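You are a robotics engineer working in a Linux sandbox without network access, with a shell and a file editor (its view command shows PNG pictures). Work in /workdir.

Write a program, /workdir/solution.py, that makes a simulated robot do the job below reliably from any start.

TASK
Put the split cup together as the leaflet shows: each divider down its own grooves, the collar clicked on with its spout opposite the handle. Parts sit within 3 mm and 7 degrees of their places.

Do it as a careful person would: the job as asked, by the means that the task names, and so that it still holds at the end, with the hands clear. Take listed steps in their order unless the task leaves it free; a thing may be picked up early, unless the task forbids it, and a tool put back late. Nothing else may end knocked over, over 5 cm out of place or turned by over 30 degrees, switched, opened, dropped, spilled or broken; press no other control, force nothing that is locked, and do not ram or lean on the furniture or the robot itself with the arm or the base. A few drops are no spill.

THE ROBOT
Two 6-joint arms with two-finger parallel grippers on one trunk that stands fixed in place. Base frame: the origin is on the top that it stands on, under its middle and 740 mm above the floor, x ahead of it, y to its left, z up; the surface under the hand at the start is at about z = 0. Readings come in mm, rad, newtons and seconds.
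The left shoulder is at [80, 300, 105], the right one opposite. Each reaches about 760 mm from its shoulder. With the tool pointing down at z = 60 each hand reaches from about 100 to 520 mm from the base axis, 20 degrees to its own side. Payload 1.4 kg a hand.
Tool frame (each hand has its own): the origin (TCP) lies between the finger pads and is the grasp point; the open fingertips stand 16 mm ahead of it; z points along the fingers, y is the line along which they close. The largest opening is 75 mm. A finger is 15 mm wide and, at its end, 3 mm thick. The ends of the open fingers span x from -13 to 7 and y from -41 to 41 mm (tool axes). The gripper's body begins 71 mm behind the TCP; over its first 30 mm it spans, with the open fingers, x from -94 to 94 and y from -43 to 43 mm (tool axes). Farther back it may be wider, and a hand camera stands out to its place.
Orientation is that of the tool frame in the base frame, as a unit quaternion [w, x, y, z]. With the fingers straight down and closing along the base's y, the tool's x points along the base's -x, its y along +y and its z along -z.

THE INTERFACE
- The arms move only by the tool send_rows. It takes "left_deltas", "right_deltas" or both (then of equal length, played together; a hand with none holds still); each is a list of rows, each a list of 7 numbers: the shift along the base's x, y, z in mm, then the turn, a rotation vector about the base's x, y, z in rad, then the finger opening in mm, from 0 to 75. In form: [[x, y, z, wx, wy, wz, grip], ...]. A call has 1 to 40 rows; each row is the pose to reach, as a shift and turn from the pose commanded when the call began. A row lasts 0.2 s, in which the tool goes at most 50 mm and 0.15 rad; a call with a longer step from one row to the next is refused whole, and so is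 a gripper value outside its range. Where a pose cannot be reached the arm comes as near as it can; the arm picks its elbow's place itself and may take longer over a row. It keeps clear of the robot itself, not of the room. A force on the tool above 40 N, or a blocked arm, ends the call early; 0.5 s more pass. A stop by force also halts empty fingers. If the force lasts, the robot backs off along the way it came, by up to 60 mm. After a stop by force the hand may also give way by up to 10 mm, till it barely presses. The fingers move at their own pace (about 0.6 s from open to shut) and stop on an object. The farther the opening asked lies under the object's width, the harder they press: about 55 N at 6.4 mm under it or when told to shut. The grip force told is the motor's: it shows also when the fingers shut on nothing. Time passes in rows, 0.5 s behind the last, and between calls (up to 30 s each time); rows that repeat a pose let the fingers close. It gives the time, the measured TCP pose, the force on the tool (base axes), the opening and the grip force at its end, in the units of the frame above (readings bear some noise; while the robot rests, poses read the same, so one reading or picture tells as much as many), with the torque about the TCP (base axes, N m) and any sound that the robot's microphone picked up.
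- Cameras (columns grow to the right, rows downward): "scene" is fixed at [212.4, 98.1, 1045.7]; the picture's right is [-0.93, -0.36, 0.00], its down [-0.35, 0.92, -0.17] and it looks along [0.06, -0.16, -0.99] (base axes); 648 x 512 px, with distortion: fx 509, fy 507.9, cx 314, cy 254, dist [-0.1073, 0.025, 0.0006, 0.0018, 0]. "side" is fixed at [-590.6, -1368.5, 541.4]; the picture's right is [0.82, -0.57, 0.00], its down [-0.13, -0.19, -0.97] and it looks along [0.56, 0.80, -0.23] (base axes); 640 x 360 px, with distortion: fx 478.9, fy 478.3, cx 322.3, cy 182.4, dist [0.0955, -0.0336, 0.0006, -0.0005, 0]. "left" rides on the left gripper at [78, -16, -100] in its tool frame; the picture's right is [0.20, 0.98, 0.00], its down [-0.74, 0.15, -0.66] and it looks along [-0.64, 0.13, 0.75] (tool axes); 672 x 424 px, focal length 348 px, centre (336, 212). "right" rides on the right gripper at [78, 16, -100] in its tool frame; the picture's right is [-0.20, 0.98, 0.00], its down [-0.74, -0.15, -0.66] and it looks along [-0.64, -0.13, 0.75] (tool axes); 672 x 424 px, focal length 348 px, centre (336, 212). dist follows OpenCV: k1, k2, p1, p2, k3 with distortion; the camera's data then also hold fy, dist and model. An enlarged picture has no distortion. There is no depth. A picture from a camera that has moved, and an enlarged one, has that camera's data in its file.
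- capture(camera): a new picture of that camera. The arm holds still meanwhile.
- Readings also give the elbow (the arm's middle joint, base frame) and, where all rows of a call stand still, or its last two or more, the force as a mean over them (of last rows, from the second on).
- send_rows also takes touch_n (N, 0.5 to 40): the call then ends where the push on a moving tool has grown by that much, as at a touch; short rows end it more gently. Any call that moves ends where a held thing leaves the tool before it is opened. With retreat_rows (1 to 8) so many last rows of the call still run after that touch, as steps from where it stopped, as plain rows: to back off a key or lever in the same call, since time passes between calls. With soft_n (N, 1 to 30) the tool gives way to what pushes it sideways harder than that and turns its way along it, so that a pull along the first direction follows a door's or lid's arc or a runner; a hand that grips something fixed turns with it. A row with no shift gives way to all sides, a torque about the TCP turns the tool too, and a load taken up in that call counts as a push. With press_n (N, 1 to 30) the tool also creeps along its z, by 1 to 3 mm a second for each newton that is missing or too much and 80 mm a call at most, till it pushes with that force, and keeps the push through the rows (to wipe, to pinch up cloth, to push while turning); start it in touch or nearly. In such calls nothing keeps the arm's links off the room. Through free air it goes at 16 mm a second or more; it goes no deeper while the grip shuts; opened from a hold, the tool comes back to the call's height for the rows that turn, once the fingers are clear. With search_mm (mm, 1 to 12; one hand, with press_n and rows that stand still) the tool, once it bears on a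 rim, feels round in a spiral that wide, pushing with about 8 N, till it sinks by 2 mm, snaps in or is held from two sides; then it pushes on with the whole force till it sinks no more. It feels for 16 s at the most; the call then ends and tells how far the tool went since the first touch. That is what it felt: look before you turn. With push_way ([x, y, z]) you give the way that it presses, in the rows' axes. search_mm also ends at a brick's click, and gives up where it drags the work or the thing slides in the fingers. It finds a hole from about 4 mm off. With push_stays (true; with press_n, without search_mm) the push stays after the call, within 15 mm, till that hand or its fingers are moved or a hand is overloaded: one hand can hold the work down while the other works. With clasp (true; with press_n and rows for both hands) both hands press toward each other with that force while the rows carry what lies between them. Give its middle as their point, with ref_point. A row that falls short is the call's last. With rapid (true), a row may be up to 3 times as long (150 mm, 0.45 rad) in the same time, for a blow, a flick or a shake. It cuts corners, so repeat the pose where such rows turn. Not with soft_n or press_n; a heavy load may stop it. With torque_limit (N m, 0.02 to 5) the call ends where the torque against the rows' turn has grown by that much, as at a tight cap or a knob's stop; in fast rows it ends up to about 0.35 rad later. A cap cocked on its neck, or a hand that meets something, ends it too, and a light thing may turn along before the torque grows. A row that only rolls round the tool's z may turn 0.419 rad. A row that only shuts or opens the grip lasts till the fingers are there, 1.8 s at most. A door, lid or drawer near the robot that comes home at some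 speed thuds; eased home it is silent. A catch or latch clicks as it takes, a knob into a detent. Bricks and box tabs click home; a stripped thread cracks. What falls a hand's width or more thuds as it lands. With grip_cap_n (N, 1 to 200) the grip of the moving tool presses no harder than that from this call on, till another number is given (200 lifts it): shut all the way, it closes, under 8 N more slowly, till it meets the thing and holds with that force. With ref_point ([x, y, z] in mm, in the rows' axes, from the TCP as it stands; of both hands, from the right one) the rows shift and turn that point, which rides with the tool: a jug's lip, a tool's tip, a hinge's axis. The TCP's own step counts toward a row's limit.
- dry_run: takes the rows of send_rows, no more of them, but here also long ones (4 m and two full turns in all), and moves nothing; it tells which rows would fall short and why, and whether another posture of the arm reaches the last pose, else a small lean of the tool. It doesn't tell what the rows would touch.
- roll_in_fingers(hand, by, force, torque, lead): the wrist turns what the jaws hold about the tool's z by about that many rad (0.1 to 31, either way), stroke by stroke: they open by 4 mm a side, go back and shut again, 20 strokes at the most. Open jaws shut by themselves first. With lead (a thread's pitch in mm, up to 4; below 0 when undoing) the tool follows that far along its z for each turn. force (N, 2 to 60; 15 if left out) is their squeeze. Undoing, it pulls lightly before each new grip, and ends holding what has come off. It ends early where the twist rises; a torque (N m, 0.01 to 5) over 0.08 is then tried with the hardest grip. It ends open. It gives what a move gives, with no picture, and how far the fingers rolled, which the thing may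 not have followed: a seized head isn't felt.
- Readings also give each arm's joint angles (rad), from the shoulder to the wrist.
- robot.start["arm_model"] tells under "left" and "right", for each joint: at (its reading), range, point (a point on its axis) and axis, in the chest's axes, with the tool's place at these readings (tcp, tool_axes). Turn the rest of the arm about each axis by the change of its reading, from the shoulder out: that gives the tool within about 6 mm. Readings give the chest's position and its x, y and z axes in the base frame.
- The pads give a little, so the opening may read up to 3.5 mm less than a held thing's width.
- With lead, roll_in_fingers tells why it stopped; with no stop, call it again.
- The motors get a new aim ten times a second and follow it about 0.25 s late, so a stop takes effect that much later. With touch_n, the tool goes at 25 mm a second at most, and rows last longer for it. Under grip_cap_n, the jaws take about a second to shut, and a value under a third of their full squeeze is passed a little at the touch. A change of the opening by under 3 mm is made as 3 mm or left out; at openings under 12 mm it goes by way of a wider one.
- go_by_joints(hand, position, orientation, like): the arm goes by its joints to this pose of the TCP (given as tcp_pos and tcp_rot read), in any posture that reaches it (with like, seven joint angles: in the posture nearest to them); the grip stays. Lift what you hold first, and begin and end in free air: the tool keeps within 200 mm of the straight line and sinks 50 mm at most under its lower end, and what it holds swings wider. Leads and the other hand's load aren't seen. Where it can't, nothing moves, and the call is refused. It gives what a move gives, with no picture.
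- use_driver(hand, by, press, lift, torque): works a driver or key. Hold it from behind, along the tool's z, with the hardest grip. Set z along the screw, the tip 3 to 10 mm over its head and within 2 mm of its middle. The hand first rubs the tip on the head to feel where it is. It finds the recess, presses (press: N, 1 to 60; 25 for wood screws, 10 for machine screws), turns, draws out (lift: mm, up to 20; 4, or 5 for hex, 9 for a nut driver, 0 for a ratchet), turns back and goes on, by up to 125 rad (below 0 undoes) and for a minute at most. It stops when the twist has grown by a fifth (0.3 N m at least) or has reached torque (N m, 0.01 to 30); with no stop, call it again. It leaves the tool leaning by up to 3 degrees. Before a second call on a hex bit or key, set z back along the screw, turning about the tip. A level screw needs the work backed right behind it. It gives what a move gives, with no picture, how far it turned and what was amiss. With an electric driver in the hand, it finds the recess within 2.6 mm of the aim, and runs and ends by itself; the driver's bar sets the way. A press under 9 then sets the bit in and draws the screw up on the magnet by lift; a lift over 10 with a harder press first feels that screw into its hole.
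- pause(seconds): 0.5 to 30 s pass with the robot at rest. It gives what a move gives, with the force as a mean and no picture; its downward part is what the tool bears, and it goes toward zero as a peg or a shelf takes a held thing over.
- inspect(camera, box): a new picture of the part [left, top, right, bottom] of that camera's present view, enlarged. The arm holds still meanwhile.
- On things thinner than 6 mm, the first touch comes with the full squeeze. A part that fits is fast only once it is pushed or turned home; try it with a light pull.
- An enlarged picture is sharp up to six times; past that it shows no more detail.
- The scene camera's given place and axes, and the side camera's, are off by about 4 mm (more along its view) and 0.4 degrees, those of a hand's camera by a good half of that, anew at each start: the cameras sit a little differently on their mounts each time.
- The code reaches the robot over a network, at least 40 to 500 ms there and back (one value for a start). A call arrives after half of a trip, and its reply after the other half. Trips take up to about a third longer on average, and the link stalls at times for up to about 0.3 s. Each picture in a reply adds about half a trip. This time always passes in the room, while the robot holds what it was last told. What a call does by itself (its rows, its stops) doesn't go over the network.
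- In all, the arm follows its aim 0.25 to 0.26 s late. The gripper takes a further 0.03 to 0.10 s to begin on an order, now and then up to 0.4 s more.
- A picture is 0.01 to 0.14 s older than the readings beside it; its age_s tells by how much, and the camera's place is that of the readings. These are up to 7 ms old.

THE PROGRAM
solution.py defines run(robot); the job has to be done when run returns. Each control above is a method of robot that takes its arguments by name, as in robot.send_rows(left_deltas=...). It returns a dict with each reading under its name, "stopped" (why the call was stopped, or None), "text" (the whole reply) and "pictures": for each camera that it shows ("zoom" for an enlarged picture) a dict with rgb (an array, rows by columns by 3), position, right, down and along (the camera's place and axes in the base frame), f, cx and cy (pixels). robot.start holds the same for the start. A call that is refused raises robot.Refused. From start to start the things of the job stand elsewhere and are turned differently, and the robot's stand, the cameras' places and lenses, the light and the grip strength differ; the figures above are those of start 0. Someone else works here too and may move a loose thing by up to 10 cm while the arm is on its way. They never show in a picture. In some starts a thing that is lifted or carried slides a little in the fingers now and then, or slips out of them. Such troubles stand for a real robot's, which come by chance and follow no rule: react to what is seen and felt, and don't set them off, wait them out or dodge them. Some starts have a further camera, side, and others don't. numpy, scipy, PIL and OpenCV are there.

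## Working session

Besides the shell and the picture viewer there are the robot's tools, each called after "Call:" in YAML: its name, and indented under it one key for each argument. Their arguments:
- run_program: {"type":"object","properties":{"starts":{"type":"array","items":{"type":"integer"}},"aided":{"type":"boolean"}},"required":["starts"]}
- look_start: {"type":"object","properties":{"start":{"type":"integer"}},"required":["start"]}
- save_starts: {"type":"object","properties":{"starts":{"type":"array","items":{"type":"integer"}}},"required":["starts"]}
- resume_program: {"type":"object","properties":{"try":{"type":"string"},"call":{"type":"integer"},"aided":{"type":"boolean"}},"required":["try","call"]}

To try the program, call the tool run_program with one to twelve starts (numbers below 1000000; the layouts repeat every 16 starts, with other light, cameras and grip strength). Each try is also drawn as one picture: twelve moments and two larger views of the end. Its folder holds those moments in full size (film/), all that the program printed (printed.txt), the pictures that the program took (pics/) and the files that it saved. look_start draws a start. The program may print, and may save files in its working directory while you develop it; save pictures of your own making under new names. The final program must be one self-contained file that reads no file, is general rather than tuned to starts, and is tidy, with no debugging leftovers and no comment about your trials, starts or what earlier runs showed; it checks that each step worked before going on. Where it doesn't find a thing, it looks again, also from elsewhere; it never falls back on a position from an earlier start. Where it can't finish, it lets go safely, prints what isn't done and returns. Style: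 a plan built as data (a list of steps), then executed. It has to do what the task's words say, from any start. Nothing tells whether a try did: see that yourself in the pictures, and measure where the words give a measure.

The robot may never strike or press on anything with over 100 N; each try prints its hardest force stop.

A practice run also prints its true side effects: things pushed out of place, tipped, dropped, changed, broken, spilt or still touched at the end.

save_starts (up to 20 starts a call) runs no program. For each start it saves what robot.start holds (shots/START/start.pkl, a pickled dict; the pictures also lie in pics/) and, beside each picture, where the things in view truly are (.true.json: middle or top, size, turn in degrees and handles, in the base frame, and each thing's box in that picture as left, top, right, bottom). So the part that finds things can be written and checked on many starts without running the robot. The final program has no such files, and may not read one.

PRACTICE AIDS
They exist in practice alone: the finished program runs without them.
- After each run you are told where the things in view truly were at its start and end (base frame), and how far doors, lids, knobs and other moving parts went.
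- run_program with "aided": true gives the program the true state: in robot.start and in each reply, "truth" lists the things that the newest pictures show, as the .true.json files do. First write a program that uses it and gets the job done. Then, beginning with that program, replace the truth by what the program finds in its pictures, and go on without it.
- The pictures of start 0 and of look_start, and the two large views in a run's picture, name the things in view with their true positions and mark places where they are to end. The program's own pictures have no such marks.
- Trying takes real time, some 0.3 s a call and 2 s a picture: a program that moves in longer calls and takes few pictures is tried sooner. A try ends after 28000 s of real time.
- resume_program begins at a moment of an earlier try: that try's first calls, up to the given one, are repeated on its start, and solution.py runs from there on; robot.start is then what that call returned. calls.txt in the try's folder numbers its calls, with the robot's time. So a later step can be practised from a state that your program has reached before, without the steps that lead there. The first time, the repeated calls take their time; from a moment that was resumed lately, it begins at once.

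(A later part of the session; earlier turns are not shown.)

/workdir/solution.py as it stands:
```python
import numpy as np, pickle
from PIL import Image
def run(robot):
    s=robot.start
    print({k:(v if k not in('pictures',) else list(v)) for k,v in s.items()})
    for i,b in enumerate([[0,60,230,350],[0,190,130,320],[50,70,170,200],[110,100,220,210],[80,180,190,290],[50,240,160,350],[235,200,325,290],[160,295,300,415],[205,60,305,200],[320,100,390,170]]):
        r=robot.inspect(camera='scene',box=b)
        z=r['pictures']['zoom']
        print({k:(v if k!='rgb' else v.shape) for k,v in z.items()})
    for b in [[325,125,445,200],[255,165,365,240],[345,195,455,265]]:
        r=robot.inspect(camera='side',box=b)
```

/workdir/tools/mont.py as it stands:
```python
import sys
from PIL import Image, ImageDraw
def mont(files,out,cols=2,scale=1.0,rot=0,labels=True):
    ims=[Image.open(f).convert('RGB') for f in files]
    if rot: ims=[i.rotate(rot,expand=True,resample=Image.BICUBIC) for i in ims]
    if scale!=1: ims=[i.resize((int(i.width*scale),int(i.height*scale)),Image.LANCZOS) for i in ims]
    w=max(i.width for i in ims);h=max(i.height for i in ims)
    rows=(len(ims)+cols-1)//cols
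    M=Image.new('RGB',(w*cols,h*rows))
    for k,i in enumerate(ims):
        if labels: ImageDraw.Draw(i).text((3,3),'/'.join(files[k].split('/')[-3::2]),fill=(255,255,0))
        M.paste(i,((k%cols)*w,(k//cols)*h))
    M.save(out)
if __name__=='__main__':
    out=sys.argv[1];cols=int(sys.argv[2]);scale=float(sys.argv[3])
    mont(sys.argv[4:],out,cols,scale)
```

View /workdir/v/a.png

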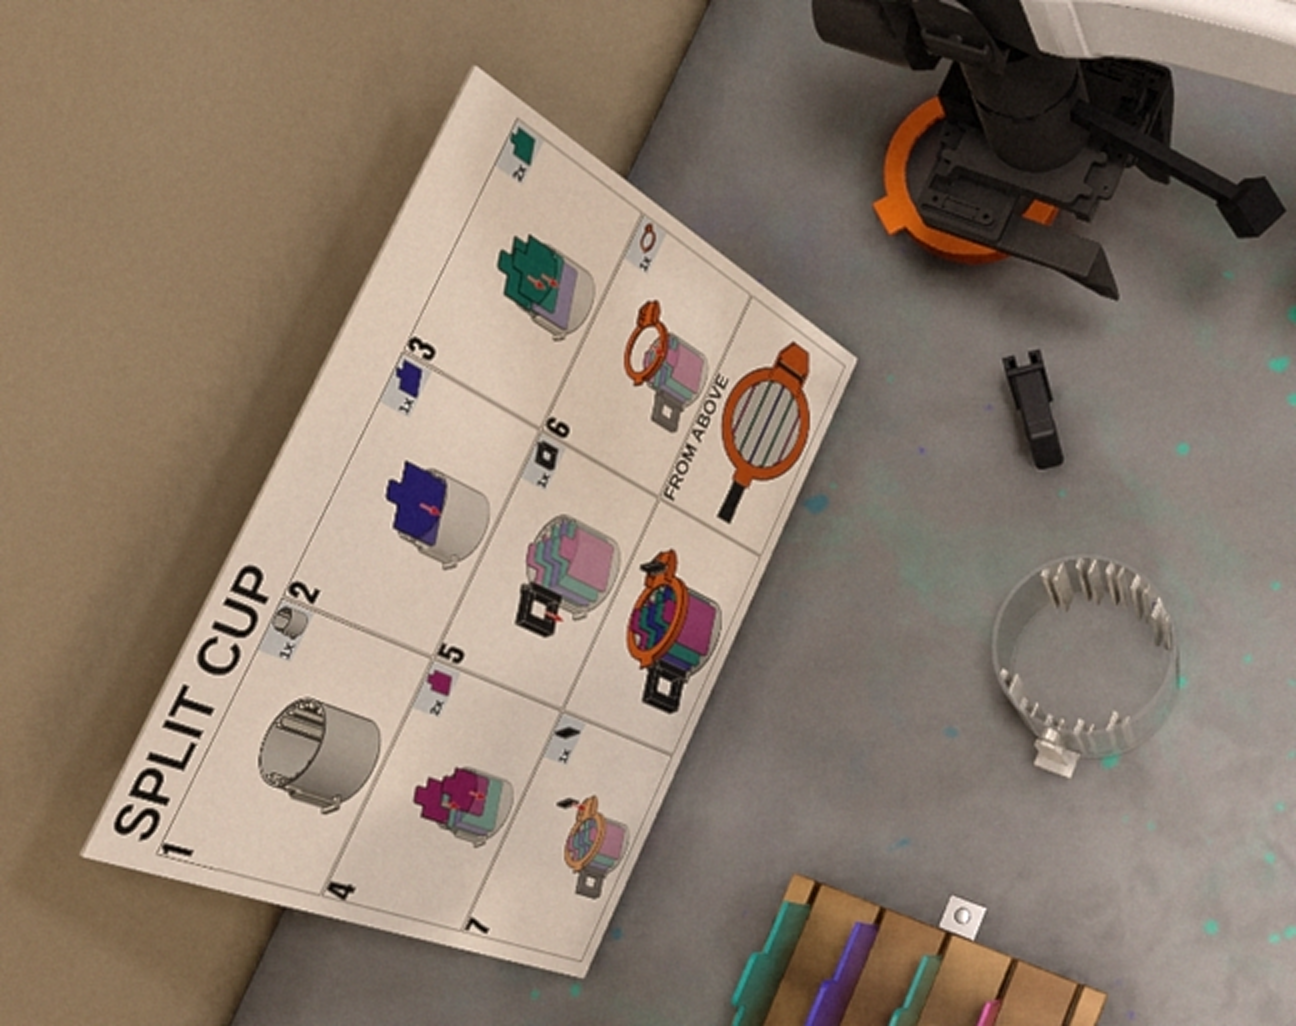

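View /workdir/v/b.png

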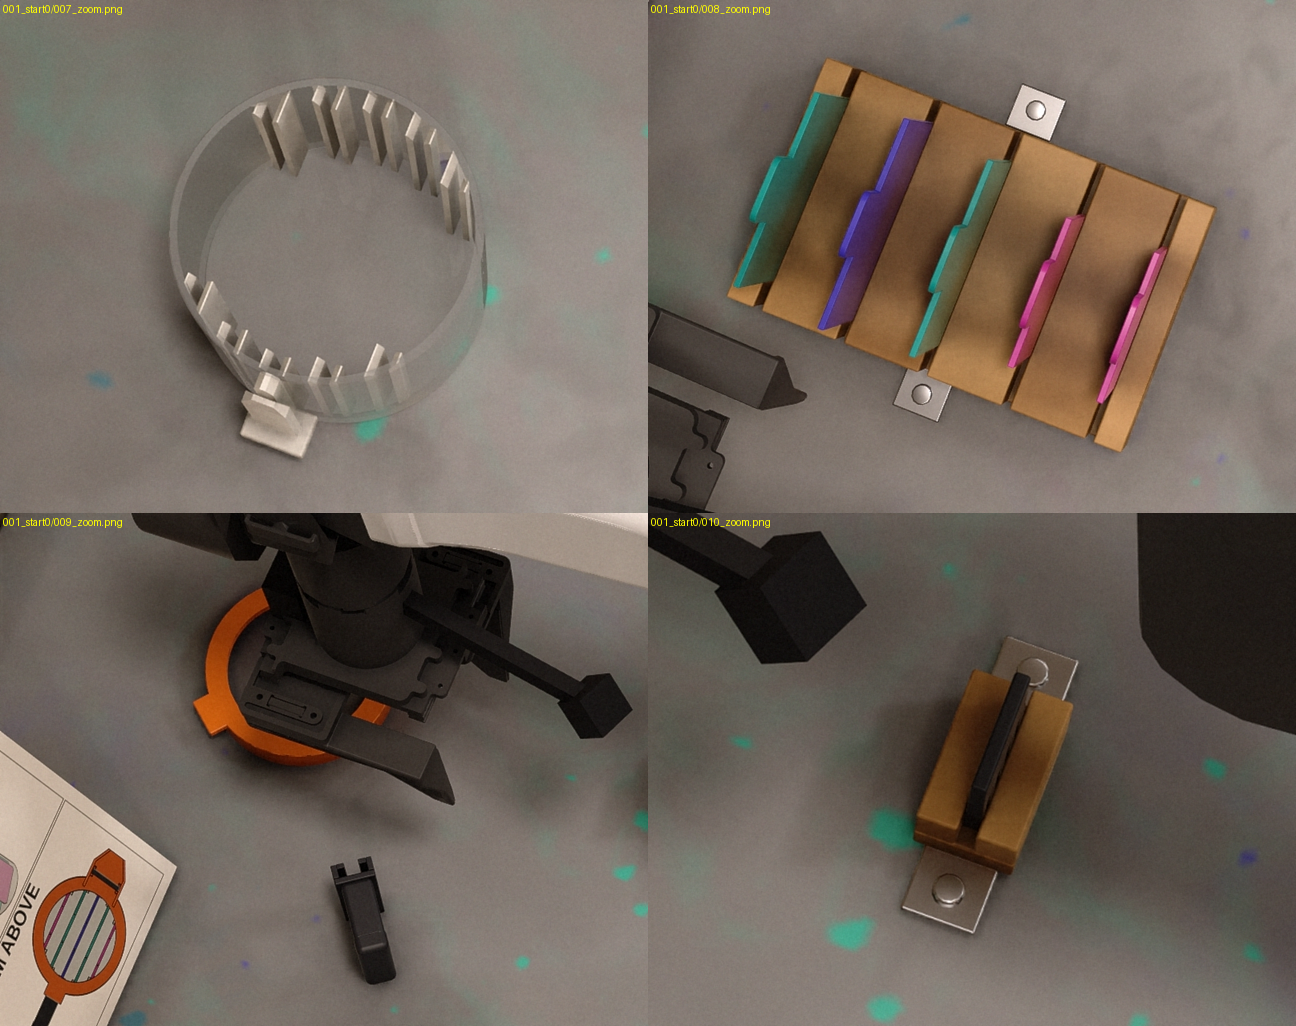

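View /workdir/v/c.png

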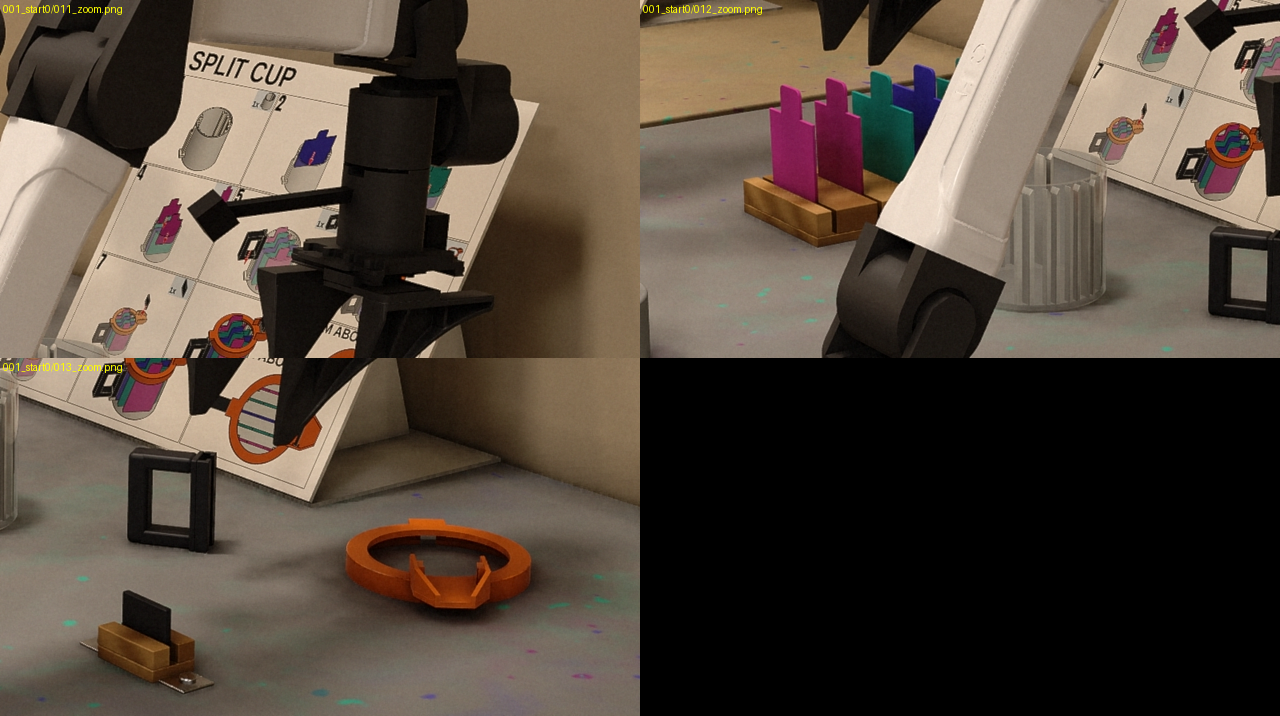

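```bash
cd /workdir; python3 tools/mont.py v/a.png 3 0.8 $(for i in 0 1 2 3 4 5 6 7 8; do echo shots/$i/pics/000_scene.png; done); python3 tools/mont.py v/b.png 3 0.8 $(for i in 9 10 11 12 13 14 15; do echo shots/$i/pics/000_scene.png; done)
python3 - <<'E'
import json,pickle
for i in range(16):
    th={}
    s=pickle.load(open(f'shots/{i}/start.pkl','rb'))
    t=json.load(open(f'shots/{i}/pics/000_scene.true.json'))['things']
    print(i,list(s['pictures']),s['pictures']['scene']['position'],s['chest position'],s['left_tcp_pos'],s['right_tcp_pos'])
    print('   ','; '.join(f"{x['name'].split()[0]} {[int(c) for c in x['centre']]} {x['yaw']:.0f}" for x in t))
    print('   ',[ [int(c) for c in x['size']] for x in t])
E
```

```text
0 ['scene', 'right', 'left', 'side'] [ 212.4   98.1 1045.7] [0.0, -0.0, 105.1] [397.3, 295.1, 117.5] [398.3, -295.1, 123.3]
    purple [399, 180, 62] -90; teal [357, 180, 62] -90; teal [441, 180, 62] -90; pink [273, 180, 62] -90; pink [315, 180, 62] -90; black [428, -196, 32] -55; flow [278, -350, 24] 0; spout [524, -347, 14] -130; split [338, -52, 48] -90; cup [652, 13, 133] -90
    [[98, 3, 108], [91, 3, 108], [91, 3, 108], [69, 3, 108], [69, 3, 108], [56, 24, 63], [5, 39, 32], [158, 116, 28], [121, 106, 95], [420, 193, 265]]
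1 ['scene', 'right', 'left', 'side'] [ 248.8 -419.9 1115.7] [-0.1, 0.0, 104.9] [297.5, 243.5, 127.9] [212.7, -515.3, 123.7]
    purple [225, 56, 62] -45; teal [196, 26, 62] -45; teal [255, 85, 62] -45; pink [136, -34, 62] -45; pink [166, -4, 62] -45; black [266, -409, 32] -154; flow [515, -404, 24] 45; spout [662, -343, 14] 96; cup [536, 67, 133] -46; split [347, -152, 48] -45
    [[98, 3, 108], [91, 3, 108], [91, 3, 108], [69, 3, 108], [69, 3, 108], [56, 24, 63], [5, 39, 32], [158, 116, 28], [420, 193, 265], [121, 106, 95]]
2 ['scene', 'right', 'left', 'side'] [  43.    57.8 1027.2] [0.1, -0.2, 105.2] [397.1, 295.8, 125.4] [397.0, -295.6, 124.2]
    purple [399, 180, 62] -90; teal [357, 180, 62] -90; teal [441, 180, 62] -90; pink [273, 180, 62] -90; pink [315, 180, 62] -90; black [453, -101, 32] 11; flow [278, -350, 24] 0; spout [401, -370, 14] 54; split [338, -52, 48] -90; cup [610, -64, 133] -90
    [[98, 3, 108], [91, 3, 108], [91, 3, 108], [69, 3, 108], [69, 3, 108], [56, 24, 63], [5, 39, 32], [158, 116, 28], [121, 106, 95], [420, 193, 265]]
3 ['scene', 'right', 'left', 'side'] [  88.9  118.2 1004.2] [0.0, -0.2, 105.1] [397.5, 294.9, 113.7] [398.1, -295.8, 123.6]
    purple [399, 180, 62] -90; teal [357, 180, 62] -90; teal [441, 180, 62] -90; pink [273, 180, 62] -90; pink [315, 180, 62] -90; black [469, -151, 32] 88; flow [278, -350, 24] 0; spout [405, -330, 14] 118; split [338, -52, 48] -90; cup [645, -54, 133] -88
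    [[98, 3, 108], [91, 3, 108], [91, 3, 108], [69, 3, 108], [69, 3, 108], [56, 24, 63], [5, 39, 32], [158, 116, 28], [121, 106, 95], [420, 193, 265]]
4 ['scene', 'right', 'left', 'side'] [  62.    14.3 1028.2] [-0.0, 0.0, 104.9] [395.7, 295.8, 120.6] [396.7, -295.7, 123.9]
    purple [399, 180, 62] -90; teal [357, 180, 62] -90; teal [441, 180, 62] -90; pink [273, 180, 62] -90; pink [315, 180, 62] -90; black [317, -167, 32] -66; flow [278, -350, 24] 0; spout [453, -368, 14] 177; split [338, -52, 48] -90; cup [593, 32, 133] -92
    [[98, 3, 108], [91, 3, 108], [91, 3, 108], [69, 3, 108], [69, 3, 108], [56, 24, 63], [5, 39, 32], [158, 116, 28], [121, 106, 95], [420, 193, 265]]
5 ['scene', 'right', 'left', 'side'] [  78.2   99.6 1011.4] [0.1, -0.1, 105.0] [398.4, 295.4, 131.7] [392.9, -295.6, 127.9]
    purple [399, 180, 62] -90; teal [357, 180, 62] -90; teal [441, 180, 62] -90; pink [273, 180, 62] -90; pink [315, 180, 62] -90; black [278, -160, 32] 37; flow [278, -350, 24] 0; spout [388, -265, 14] 88; split [338, -52, 48] -90; cup [611, -27, 133] -91
    [[98, 3, 108], [91, 3, 108], [91, 3, 108], [69, 3, 108], [69, 3, 108], [56, 24, 63], [5, 39, 32], [158, 116, 28], [121, 106, 95], [420, 193, 265]]
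6 ['scene', 'right', 'left', 'side'] [ -12.5 -353.3 1383.9] [-0.0, 0.0, 105.1] [296.7, 243.7, 139.9] [397.2, -295.7, 124.3]
    purple [225, 56, 62] -45; teal [196, 26, 62] -45; teal [255, 85, 62] -45; pink [136, -34, 62] -45; pink [166, -4, 62] -45; black [525, -185, 32] 60; flow [515, -404, 24] 45; spout [223, -429, 14] 131; split [347, -152, 48] -45; cup [558, 60, 133] -46
    [[98, 3, 108], [91, 3, 108], [91, 3, 108], [69, 3, 108], [69, 3, 108], [56, 24, 63], [5, 39, 32], [158, 116, 28], [121, 106, 95], [420, 193, 265]]
7 ['scene', 'right', 'left', 'side'] [  25.6   27.5 1027.4] [0.1, 0.1, 104.9] [397.5, 296.3, 108.1] [397.1, -295.1, 124.4]
    purple [399, 180, 62] -90; teal [357, 180, 62] -90; teal [441, 180, 62] -90; pink [273, 180, 62] -90; pink [315, 180, 62] -90; black [303, -215, 32] -45; flow [278, -350, 24] 0; spout [506, -368, 14] -71; split [338, -52, 48] -90; cup [611, 30, 133] -83
    [[98, 3, 108], [91, 3, 108], [91, 3, 108], [69, 3, 108], [69, 3, 108], [56, 24, 63], [5, 39, 32], [158, 116, 28], [121, 106, 95], [420, 193, 265]]
8 ['scene', 'right', 'left', 'side'] [ 383.4  121.2 1031.2] [-0.0, -0.1, 105.1] [396.9, 296.0, 120.6] [398.7, -295.9, 124.5]
    purple [399, 180, 62] -90; teal [357, 180, 62] -90; teal [441, 180, 62] -90; pink [273, 180, 62] -90; pink [315, 180, 62] -90; black [199, -410, 32] 164; flow [278, -350, 24] 0; spout [468, -314, 14] 49; split [338, -52, 48] -90; cup [617, 16, 133] -86
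    [[98, 3, 108], [91, 3, 108], [91, 3, 108], [69, 3, 108], [69, 3, 108], [56, 24, 63], [5, 39, 32], [158, 116, 28], [121, 106, 95], [420, 193, 265]]
9 ['scene', 'right', 'left', 'side'] [ 86.6 198.5 980.1] [-0.1, 0.0, 104.9] [396.9, 295.6, 120.6] [397.1, -295.6, 123.9]
    purple [399, 180, 62] -90; teal [357, 180, 62] -90; teal [441, 180, 62] -90; pink [273, 180, 62] -90; pink [315, 180, 62] -90; black [204, -393, 32] -63; flow [278, -350, 24] 0; spout [419, -225, 14] 81; split [338, -52, 48] -90; cup [635, 31, 133] -90
    [[98, 3, 108], [91, 3, 108], [91, 3, 108], [69, 3, 108], [69, 3, 108], [56, 24, 63], [5, 39, 32], [158, 116, 28], [121, 106, 95], [420, 193, 265]]
10 ['scene', 'right', 'left', 'side'] [ 278.6   -4.8 1065.3] [-0.1, 0.2, 105.2] [396.4, 295.8, 120.6] [397.4, -295.4, 124.3]
    purple [399, 180, 62] -90; teal [357, 180, 62] -90; teal [441, 180, 62] -90; pink [273, 180, 62] -90; pink [315, 180, 62] -90; black [486, 24, 32] -79; flow [278, -350, 24] 0; spout [533, -358, 14] -162; split [338, -52, 48] -90; cup [630, -27, 133] -92
    [[98, 3, 108], [91, 3, 108], [91, 3, 108], [69, 3, 108], [69, 3, 108], [56, 24, 63], [5, 39, 32], [158, 116, 28], [121, 106, 95], [420, 193, 265]]
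11 ['scene', 'right', 'left', 'side'] [ 550.9 -253.1 1428.2] [0.1, -0.2, 105.0] [305.4, 295.9, 177.9] [397.8, -296.1, 124.2]
    purple [225, 56, 62] -45; teal [196, 26, 62] -45; teal [255, 85, 62] -45; pink [136, -34, 62] -45; pink [166, -4, 62] -45; black [225, -162, 32] 108; flow [515, -404, 24] 45; spout [552, -282, 14] -71; split [347, -152, 48] -45; cup [501, 60, 133] -46
    [[98, 3, 108], [91, 3, 108], [91, 3, 108], [69, 3, 108], [69, 3, 108], [56, 24, 63], [5, 39, 32], [158, 116, 28], [121, 106, 95], [420, 193, 265]]
12 ['scene', 'right', 'left', 'side'] [  76.   169.4 1009.6] [-0.2, 0.2, 105.0] [397.0, 295.4, 126.0] [392.3, -295.8, 126.2]
    purple [399, 180, 62] -90; teal [357, 180, 62] -90; teal [441, 180, 62] -90; pink [273, 180, 62] -90; pink [315, 180, 62] -90; black [346, -219, 32] -172; flow [278, -350, 24] 0; spout [435, -386, 14] 27; split [338, -52, 48] -90; cup [584, 20, 133] -92
    [[98, 3, 108], [91, 3, 108], [91, 3, 108], [69, 3, 108], [69, 3, 108], [56, 24, 63], [5, 39, 32], [158, 116, 28], [121, 106, 95], [420, 193, 265]]
13 ['scene', 'right', 'left', 'side'] [-104.3  222.  1302.6] [-0.2, -0.0, 104.9] [396.7, 295.8, 123.6] [397.1, -295.6, 123.9]
    purple [399, 180, 62] -90; teal [357, 180, 62] -90; teal [441, 180, 62] -90; pink [273, 180, 62] -90; pink [315, 180, 62] -90; black [472, -161, 32] -83; flow [278, -350, 24] 0; spout [443, -345, 14] 156; split [338, -52, 48] -90; cup [633, 25, 133] -95
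    [[98, 3, 108], [91, 3, 108], [91, 3, 108], [69, 3, 108], [69, 3, 108], [56, 24, 63], [5, 39, 32], [158, 116, 28], [121, 106, 95], [420, 193, 265]]
14 ['scene', 'right', 'left', 'side'] [ 334.6  131.1 1397.5] [-0.0, 0.1, 105.2] [398.2, 295.2, 115.5] [396.9, -295.2, 124.4]
    purple [399, 180, 62] -90; teal [357, 180, 62] -90; teal [441, 180, 62] -90; pink [273, 180, 62] -90; pink [315, 180, 62] -90; black [172, -258, 32] -164; flow [278, -350, 24] 0; spout [453, -356, 14] 51; split [338, -52, 48] -90; cup [602, -2, 133] -84
    [[98, 3, 108], [91, 3, 108], [91, 3, 108], [69, 3, 108], [69, 3, 108], [56, 24, 63], [5, 39, 32], [158, 116, 28], [121, 106, 95], [420, 193, 265]]
15 ['scene', 'right', 'left', 'side'] [ -23.7  238.3 1310.7] [0.1, 0.1, 105.0] [396.9, 295.2, 122.9] [392.4, -295.3, 126.4]
    purple [399, 180, 62] -90; teal [357, 180, 62] -90; teal [441, 180, 62] -90; pink [273, 180, 62] -90; pink [315, 180, 62] -90; black [204, -375, 32] 137; flow [278, -350, 24] 0; spout [358, -224, 14] 159; split [338, -52, 48] -90; cup [627, -32, 133] -94
    [[98, 3, 108], [91, 3, 108], [91, 3, 108], [69, 3, 108], [69, 3, 108], [56, 24, 63], [5, 39, 32], [158, 116, 28], [121, 106, 95], [420, 193, 265]]
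```

View /workdir/v/a.png

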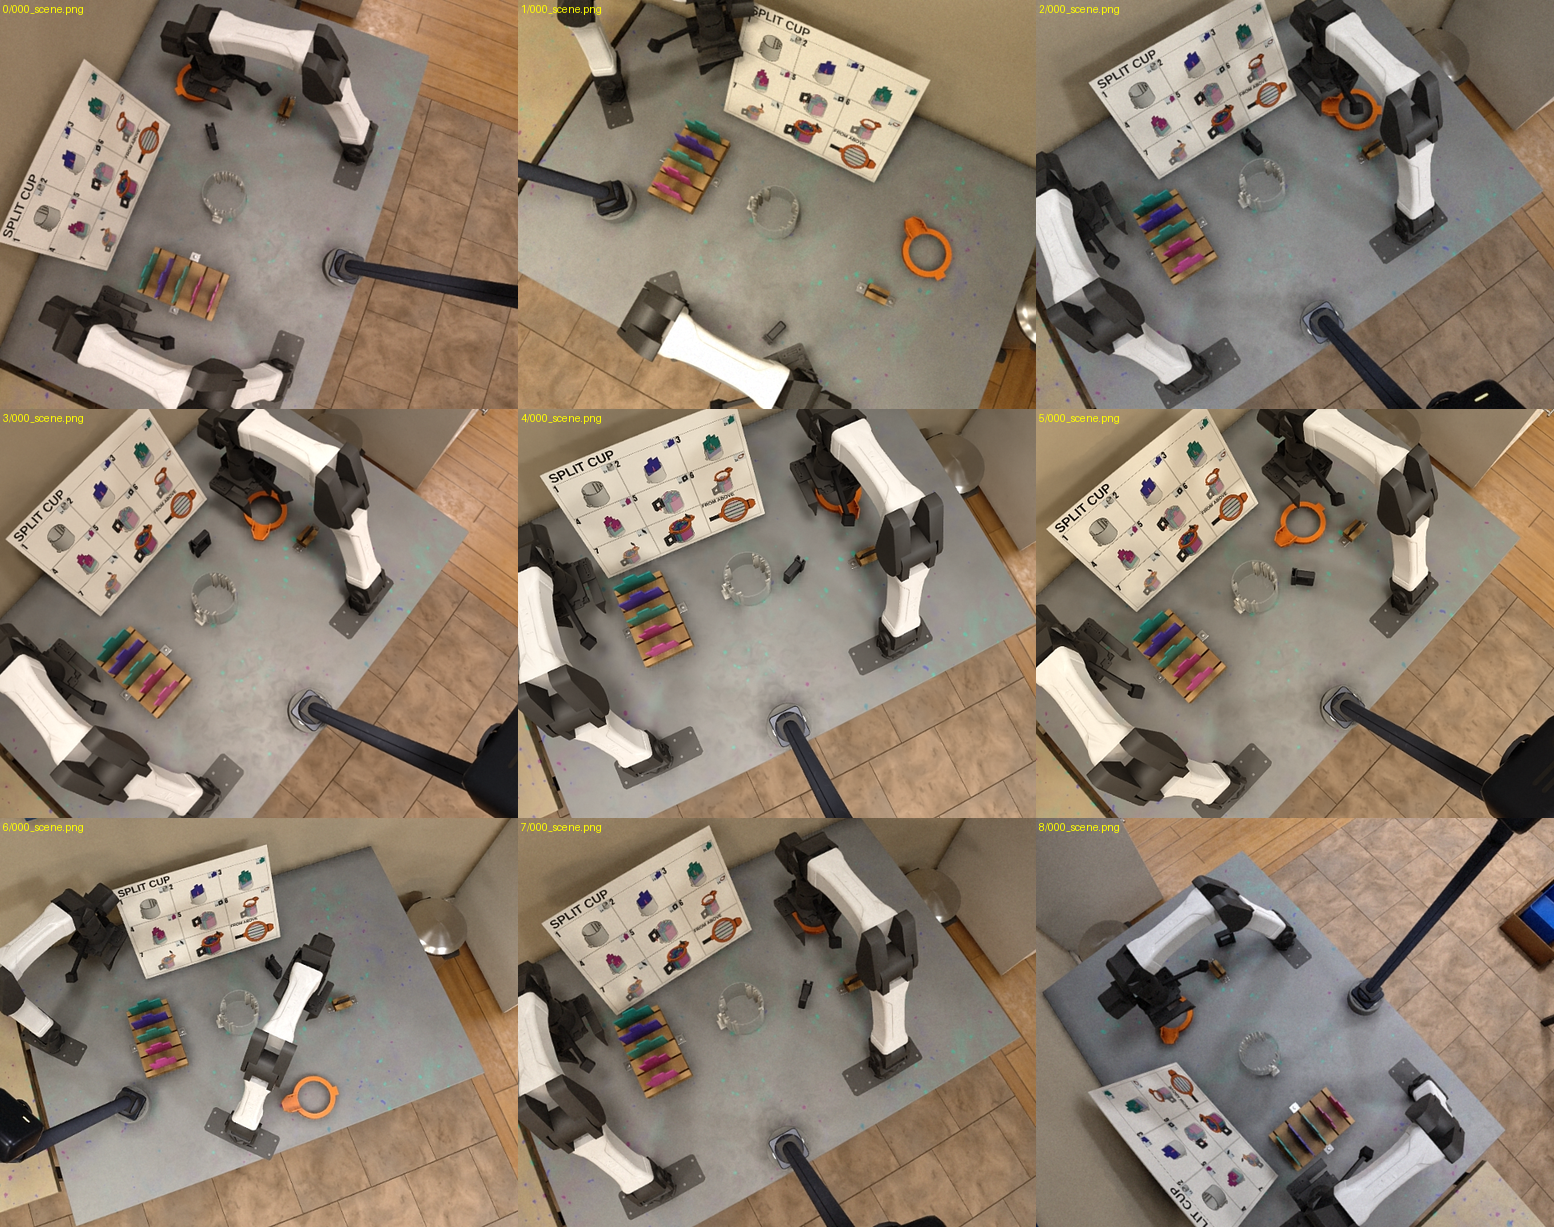

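View /workdir/v/b.png

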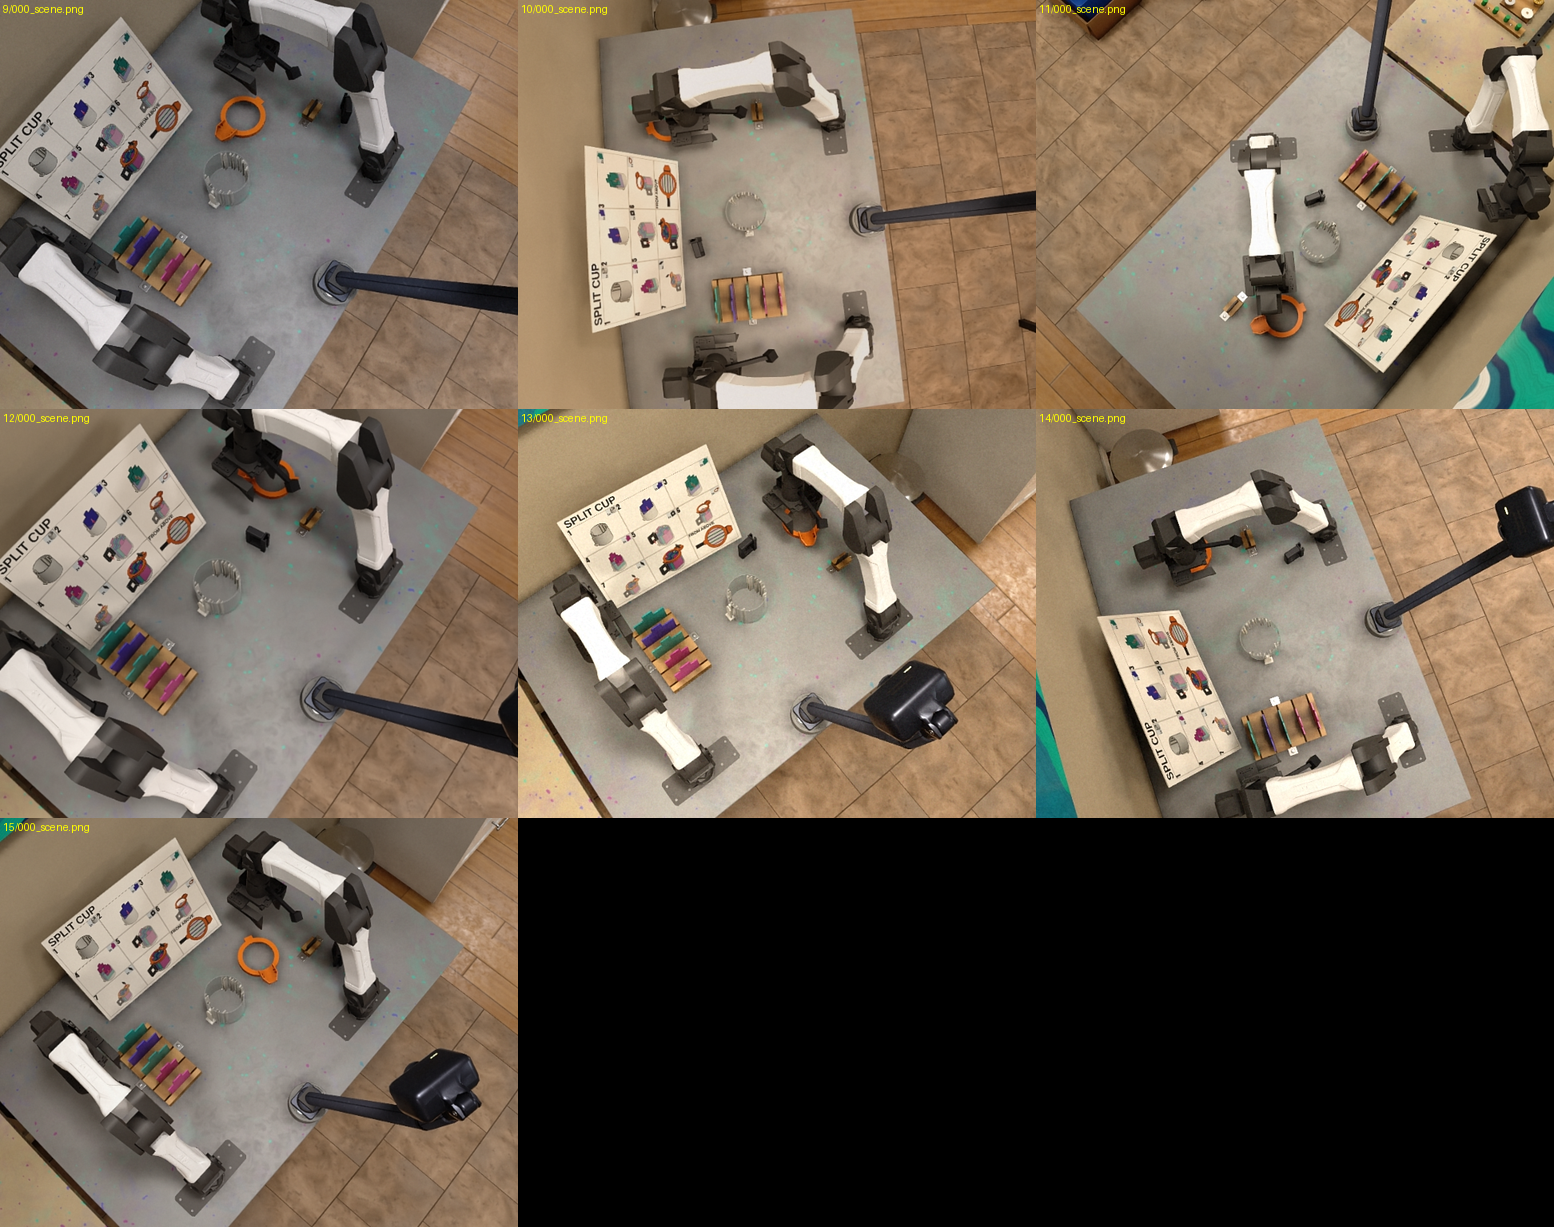

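```bash
cd /workdir; mkdir -p exp; cat > exp/base.py <<'E'
import numpy as np, pickle, time, cv2
from scipy.spatial.transform import Rotation as Rot
np.set_printoptions(precision=2,suppress=True,linewidth=200)
def Rq(q): return Rot.from_quat([q[1],q[2],q[3],q[0]]).as_matrix()
def rv(R): return Rot.from_matrix(R).as_rotvec()
def Rv(v): return Rot.from_rotvec(v).as_matrix()
DOWN=np.diag([-1.,1,-1])
def tool(yaw,pitch=0):
    return Rv([0,0,np.radians(yaw)])@Rv([0,-np.radians(pitch),0])@DOWN
class Bot:
    def __init__(s,robot):
        s.r=robot; s.last=robot.start; s.grip={h:robot.start[h+'_width'] for h in('left','right')}; s.log=[]
        s.keep('start',robot.start)
    def keep(s,tag,r):
        d={k:v for k,v in r.items() if k!='pictures'}
        d['tag']=tag; d['cams']={c:{k:v for k,v in p.items() if k!='rgb'} for c,p in r.get('pictures',{}).items()}
        s.log.append(d)
        if 'left_tcp_pos' in r or 'right_tcp_pos' in r: s.last={**s.last,**r}
        return r
    def save(s): pickle.dump(s.log,open('log.pkl','wb'))
    def pose(s,h): return np.array(s.last[h+'_tcp_pos']),Rq(s.last[h+'_tcp_rot'])
    def delta(s,h,d,w=(0,0,0),grip=None,step=35,hold=1,**kw):
        if grip is not None: s.grip[h]=grip
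        d=np.array(d,float);w=np.array(w,float)
        n=int(max(1,np.ceil(np.linalg.norm(d)/step),np.ceil(np.linalg.norm(w)/0.12)))
        rows=[[*(d*k/n),*(w*k/n),s.grip[h]] for k in range(1,n+1)]
        rows+= [rows[-1]]*hold
        return s.keep('rows',s.r.send_rows(**{h+'_deltas':[[float(x) for x in r] for r in rows]},**kw))
    def go(s,h,p,R,grip=None,it=2,**kw):
        for i in range(it):
            p0,R0=s.pose(h)
            r=s.delta(h,np.array(p)-p0,rv(R@R0.T),grip,**kw)
            p0,R0=s.pose(h)
            print('go',h,np.array(p),'err',p0-p,np.degrees(rv(R0@R.T)),r['stopped'],'F',r[h+'_force'],list(r['pictures']))
        return r
    def cap(s,c): return s.keep('cap',s.r.capture(camera=c))['pictures'][c]
    def zoom(s,c,box): return s.keep('zoom',s.r.inspect(camera=c,box=[int(b) for b in box]))['pictures']['zoom']
def proj(cam,P):
    d=np.array(P,float)-cam['position']
    x=d@cam['right'];y=d@cam['down'];z=d@cam['along']
    x=x/z;y=y/z
    if 'dist' in cam:
        k1,k2,p1,p2,k3=cam['dist'];r2=x*x+y*y;g=1+k1*r2+k2*r2*r2+k3*r2**3
        x,y=x*g+2*p1*x*y+p2*(r2+2*x*x),y*g+p1*(r2+2*y*y)+2*p2*x*y
    return np.stack([cam['f']*x+cam['cx'],cam.get('fy',cam['f'])*y+cam['cy']],-1)
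def zoom_at(b,c,cam,P,half):
    u,v=proj(cam,P); z=(np.array(P)-cam['position'])@cam['along']; h=half*cam['f']/z
    H,W=cam['rgb'].shape[:2]
    w=h*W/H
    return b.zoom(c,[max(0,u-w),max(0,v-h),min(W,u+w),min(H,v+h)])
E
cat > exp/e1.py <<'E'
def run(robot):
    b=Bot(robot)
    sc=robot.start['pictures']['scene']
    # leaflet panels
    for box in [[90,75,190,155],[150,50,250,130],[205,25,305,105],[95,120,175,184],[160,95,240,159],[220,65,300,129],[105,155,185,219],[170,125,250,189],[235,95,315,159]]:
        b.zoom('scene',box)
    r=b.go('right',[398,-295,200],tool(0))
    print(r['text'])
    b.go('right',[338,-60,200],tool(0))
    b.cap('right')
    b.go('right',[338,-60,160],tool(45))
    b.cap('right')
    b.go('right',[338,-60,160],tool(90))
    b.cap('right')
    b.go('right',[338,-60,160],tool(90,-20))
    b.cap('right')
    b.save()
E
cat exp/base.py exp/e1.py > solution.py
```

```text
(no output)
```

Call:
run_program:
  starts: [4]
  aided: true

```text
start 4: the program ran to its end; ended at 13 s after 23 calls; force stops 0; side effects: none; picture: runs/003_start4/film.png
truly, at the start (base frame, mm): purple divider middle [399.0, 180.0, 62.0], turned -90.0 degrees; teal divider middle [357.0, 180.0, 62.0], turned -90.0 degrees; teal divider middle [441.0, 180.0, 62.0], turned -90.0 degrees; pink divider middle [273.0, 180.0, 62.0], turned -90.0 degrees; pink divider middle [315.0, 180.0, 62.0], turned -90.0 degrees; black handle middle [317.0, -167.0, 32.0], turned -66.0 degrees; flow comb middle [278.0, -350.0, 24.0], turned 0.0 degrees; spout collar middle [453.0, -368.0, 14.0], turned 177.0 degrees; split cup middle [338.0, -52.0, 48.0], turned -90.0 degrees; cup leaflet middle [593.0, 32.0, 133.0], turned -92.0 degrees
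truly, at the end (base frame, mm): purple divider middle [399.0, 180.0, 62.0], turned -90.0 degrees; teal divider middle [357.0, 180.0, 62.0], turned -90.0 degrees; teal divider middle [441.0, 180.0, 62.0], turned -90.0 degrees; pink divider middle [273.0, 180.0, 62.0], turned -90.0 degrees; pink divider middle [315.0, 180.0, 62.0], turned -90.0 degrees; black handle middle [317.0, -167.0, 32.0], turned -66.0 degrees; flow comb middle [278.0, -350.0, 24.0], turned 0.0 degrees; spout collar middle [453.0, -368.0, 14.0], turned 177.0 degrees; split cup middle [338.0, -52.0, 48.0], turned -90.0 degrees; cup leaflet middle [593.0, 32.0, 133.0], turned -92.0 degrees
go right [ 398 -295  200] err [ -0.9   0.  -50.1] [0.46 0.23 0.34] None F [-1.6, -0.5, -2.0] []
go right [ 398 -295  200] err [ -2.   -0.1 -49.6] [0.46 0.46 0.23] None F [-3.6, -0.1, -2.0] []
clock: 3.9
left_tcp_pos: [395.7, 295.6, 120.5]
left_tcp_rot: [-0.005, 0.0, 1.0, -0.003]
left_force: [-0.1, -0.2, 0.0]
left_wrist_torque: [0.0, 0.0, 0.02]
left_width: 75.0
left_grasp_force: 0.1
left_joint angles: [0.009, 0.431, 0.0, 1.318, 1.403, 1.566, 0.009]
left_elbow: [190.1, 299.0, 345.1]
right_tcp_pos: [396.0, -295.1, 150.4]
right_tcp_rot: [-0.004, -0.002, 1.0, 0.004]
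right_force: [-3.6, -0.1, -2.0]
right_wrist_torque: [0.05, -0.05, 0.04]
right_width: 75.0
right_grasp_force: 0.1
right_joint angles: [0.01, 0.449, 0.0, 1.175, 1.527, 1.562, 0.003]
right_elbow: [193.9, -299.1, 342.9]
right hand out of reach, approached as far as the arm can: row 1 (row 1: joint 4 at its end (1 is at the shoulder); short by 24.0 mm and 0.0 rad)
right joints allow a turn about the tool's z of: [2.094, -2.094]
chest position: [-0.0, 0.0, 104.9]
chest axes: [[1.0, 0.0, 0.0], [0.0, 1.0, 0.0], [0.0, 0.0, 1.0]]
go right [338 -60 200] err [  51.7 -197.2  -45.2] [ 0.57 -0.11  0.46] None F [6.5, 0.2, 2.3] []
go right [338 -60 200] err [  45.4 -175.2  -41. ] [ 0.8  -0.46  0.34] None F [5.1, 0.6, 2.7] []
go right [338 -60 160] err [ 16.7 -93.    0. ] [  0.59  -0.51 -24.13] None F [-2.7, -1.4, -3.0] []
go right [338 -60 160] err [ 12.4 -70.2  -1.5] [  0.78  -0.67 -18.4 ] None F [-3.1, -2.5, -1.8] []
go right [338 -60 160] err [  7.8 -54.2  -2.7] [  1.    -0.5  -47.65] None F [-3.9, -3.2, -2.0] []
go right [338 -60 160] err [  5.  -39.   -4.1] [  1.15  -0.66 -33.69] None F [-2.5, -3.1, -2.3] []
go right [338 -60 160] err [  5.6 -38.1  -5. ] [ 20.33  -6.56 -32.92] None F [-3.2, -4.5, -2.5] []
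go right [338 -60 160] err [  5.3 -37.3  -4.9] [ 20.3   -6.4  -31.54] None F [-1.6, -1.6, -1.2] []
```

```bash
cd /workdir; P=runs/003_start4/pics; ls $P | grep png | tr '\n' ' '; python3 tools/mont.py v/a.png 3 0.85 $P/00[1-9]_zoom.png; python3 tools/mont.py v/b.png 2 1 $P/*[1-9]_right.png; cat runs/003_start4/calls.txt | cut -c1-200 | tail -14
```

```text
000_left.png 000_right.png 000_scene.png 000_side.png 001_zoom.png 002_zoom.png 003_zoom.png 004_zoom.png 005_zoom.png 006_zoom.png 007_zoom.png 008_zoom.png 009_zoom.png 015_right.png 018_right.png 022_right.png 025_right.png 10 3.0 s send_rows
11 3.9 s send_rows
12 5.0 s send_rows
13 5.8 s send_rows
14 6.0 s capture
15 7.5 s send_rows
16 8.5 s send_rows
17 8.7 s capture
18 10.0 s send_rows
19 11.3 s send_rows
20 11.4 s capture
21 12.3 s send_rows
22 13.2 s send_rows
23 13.3 s capture
```

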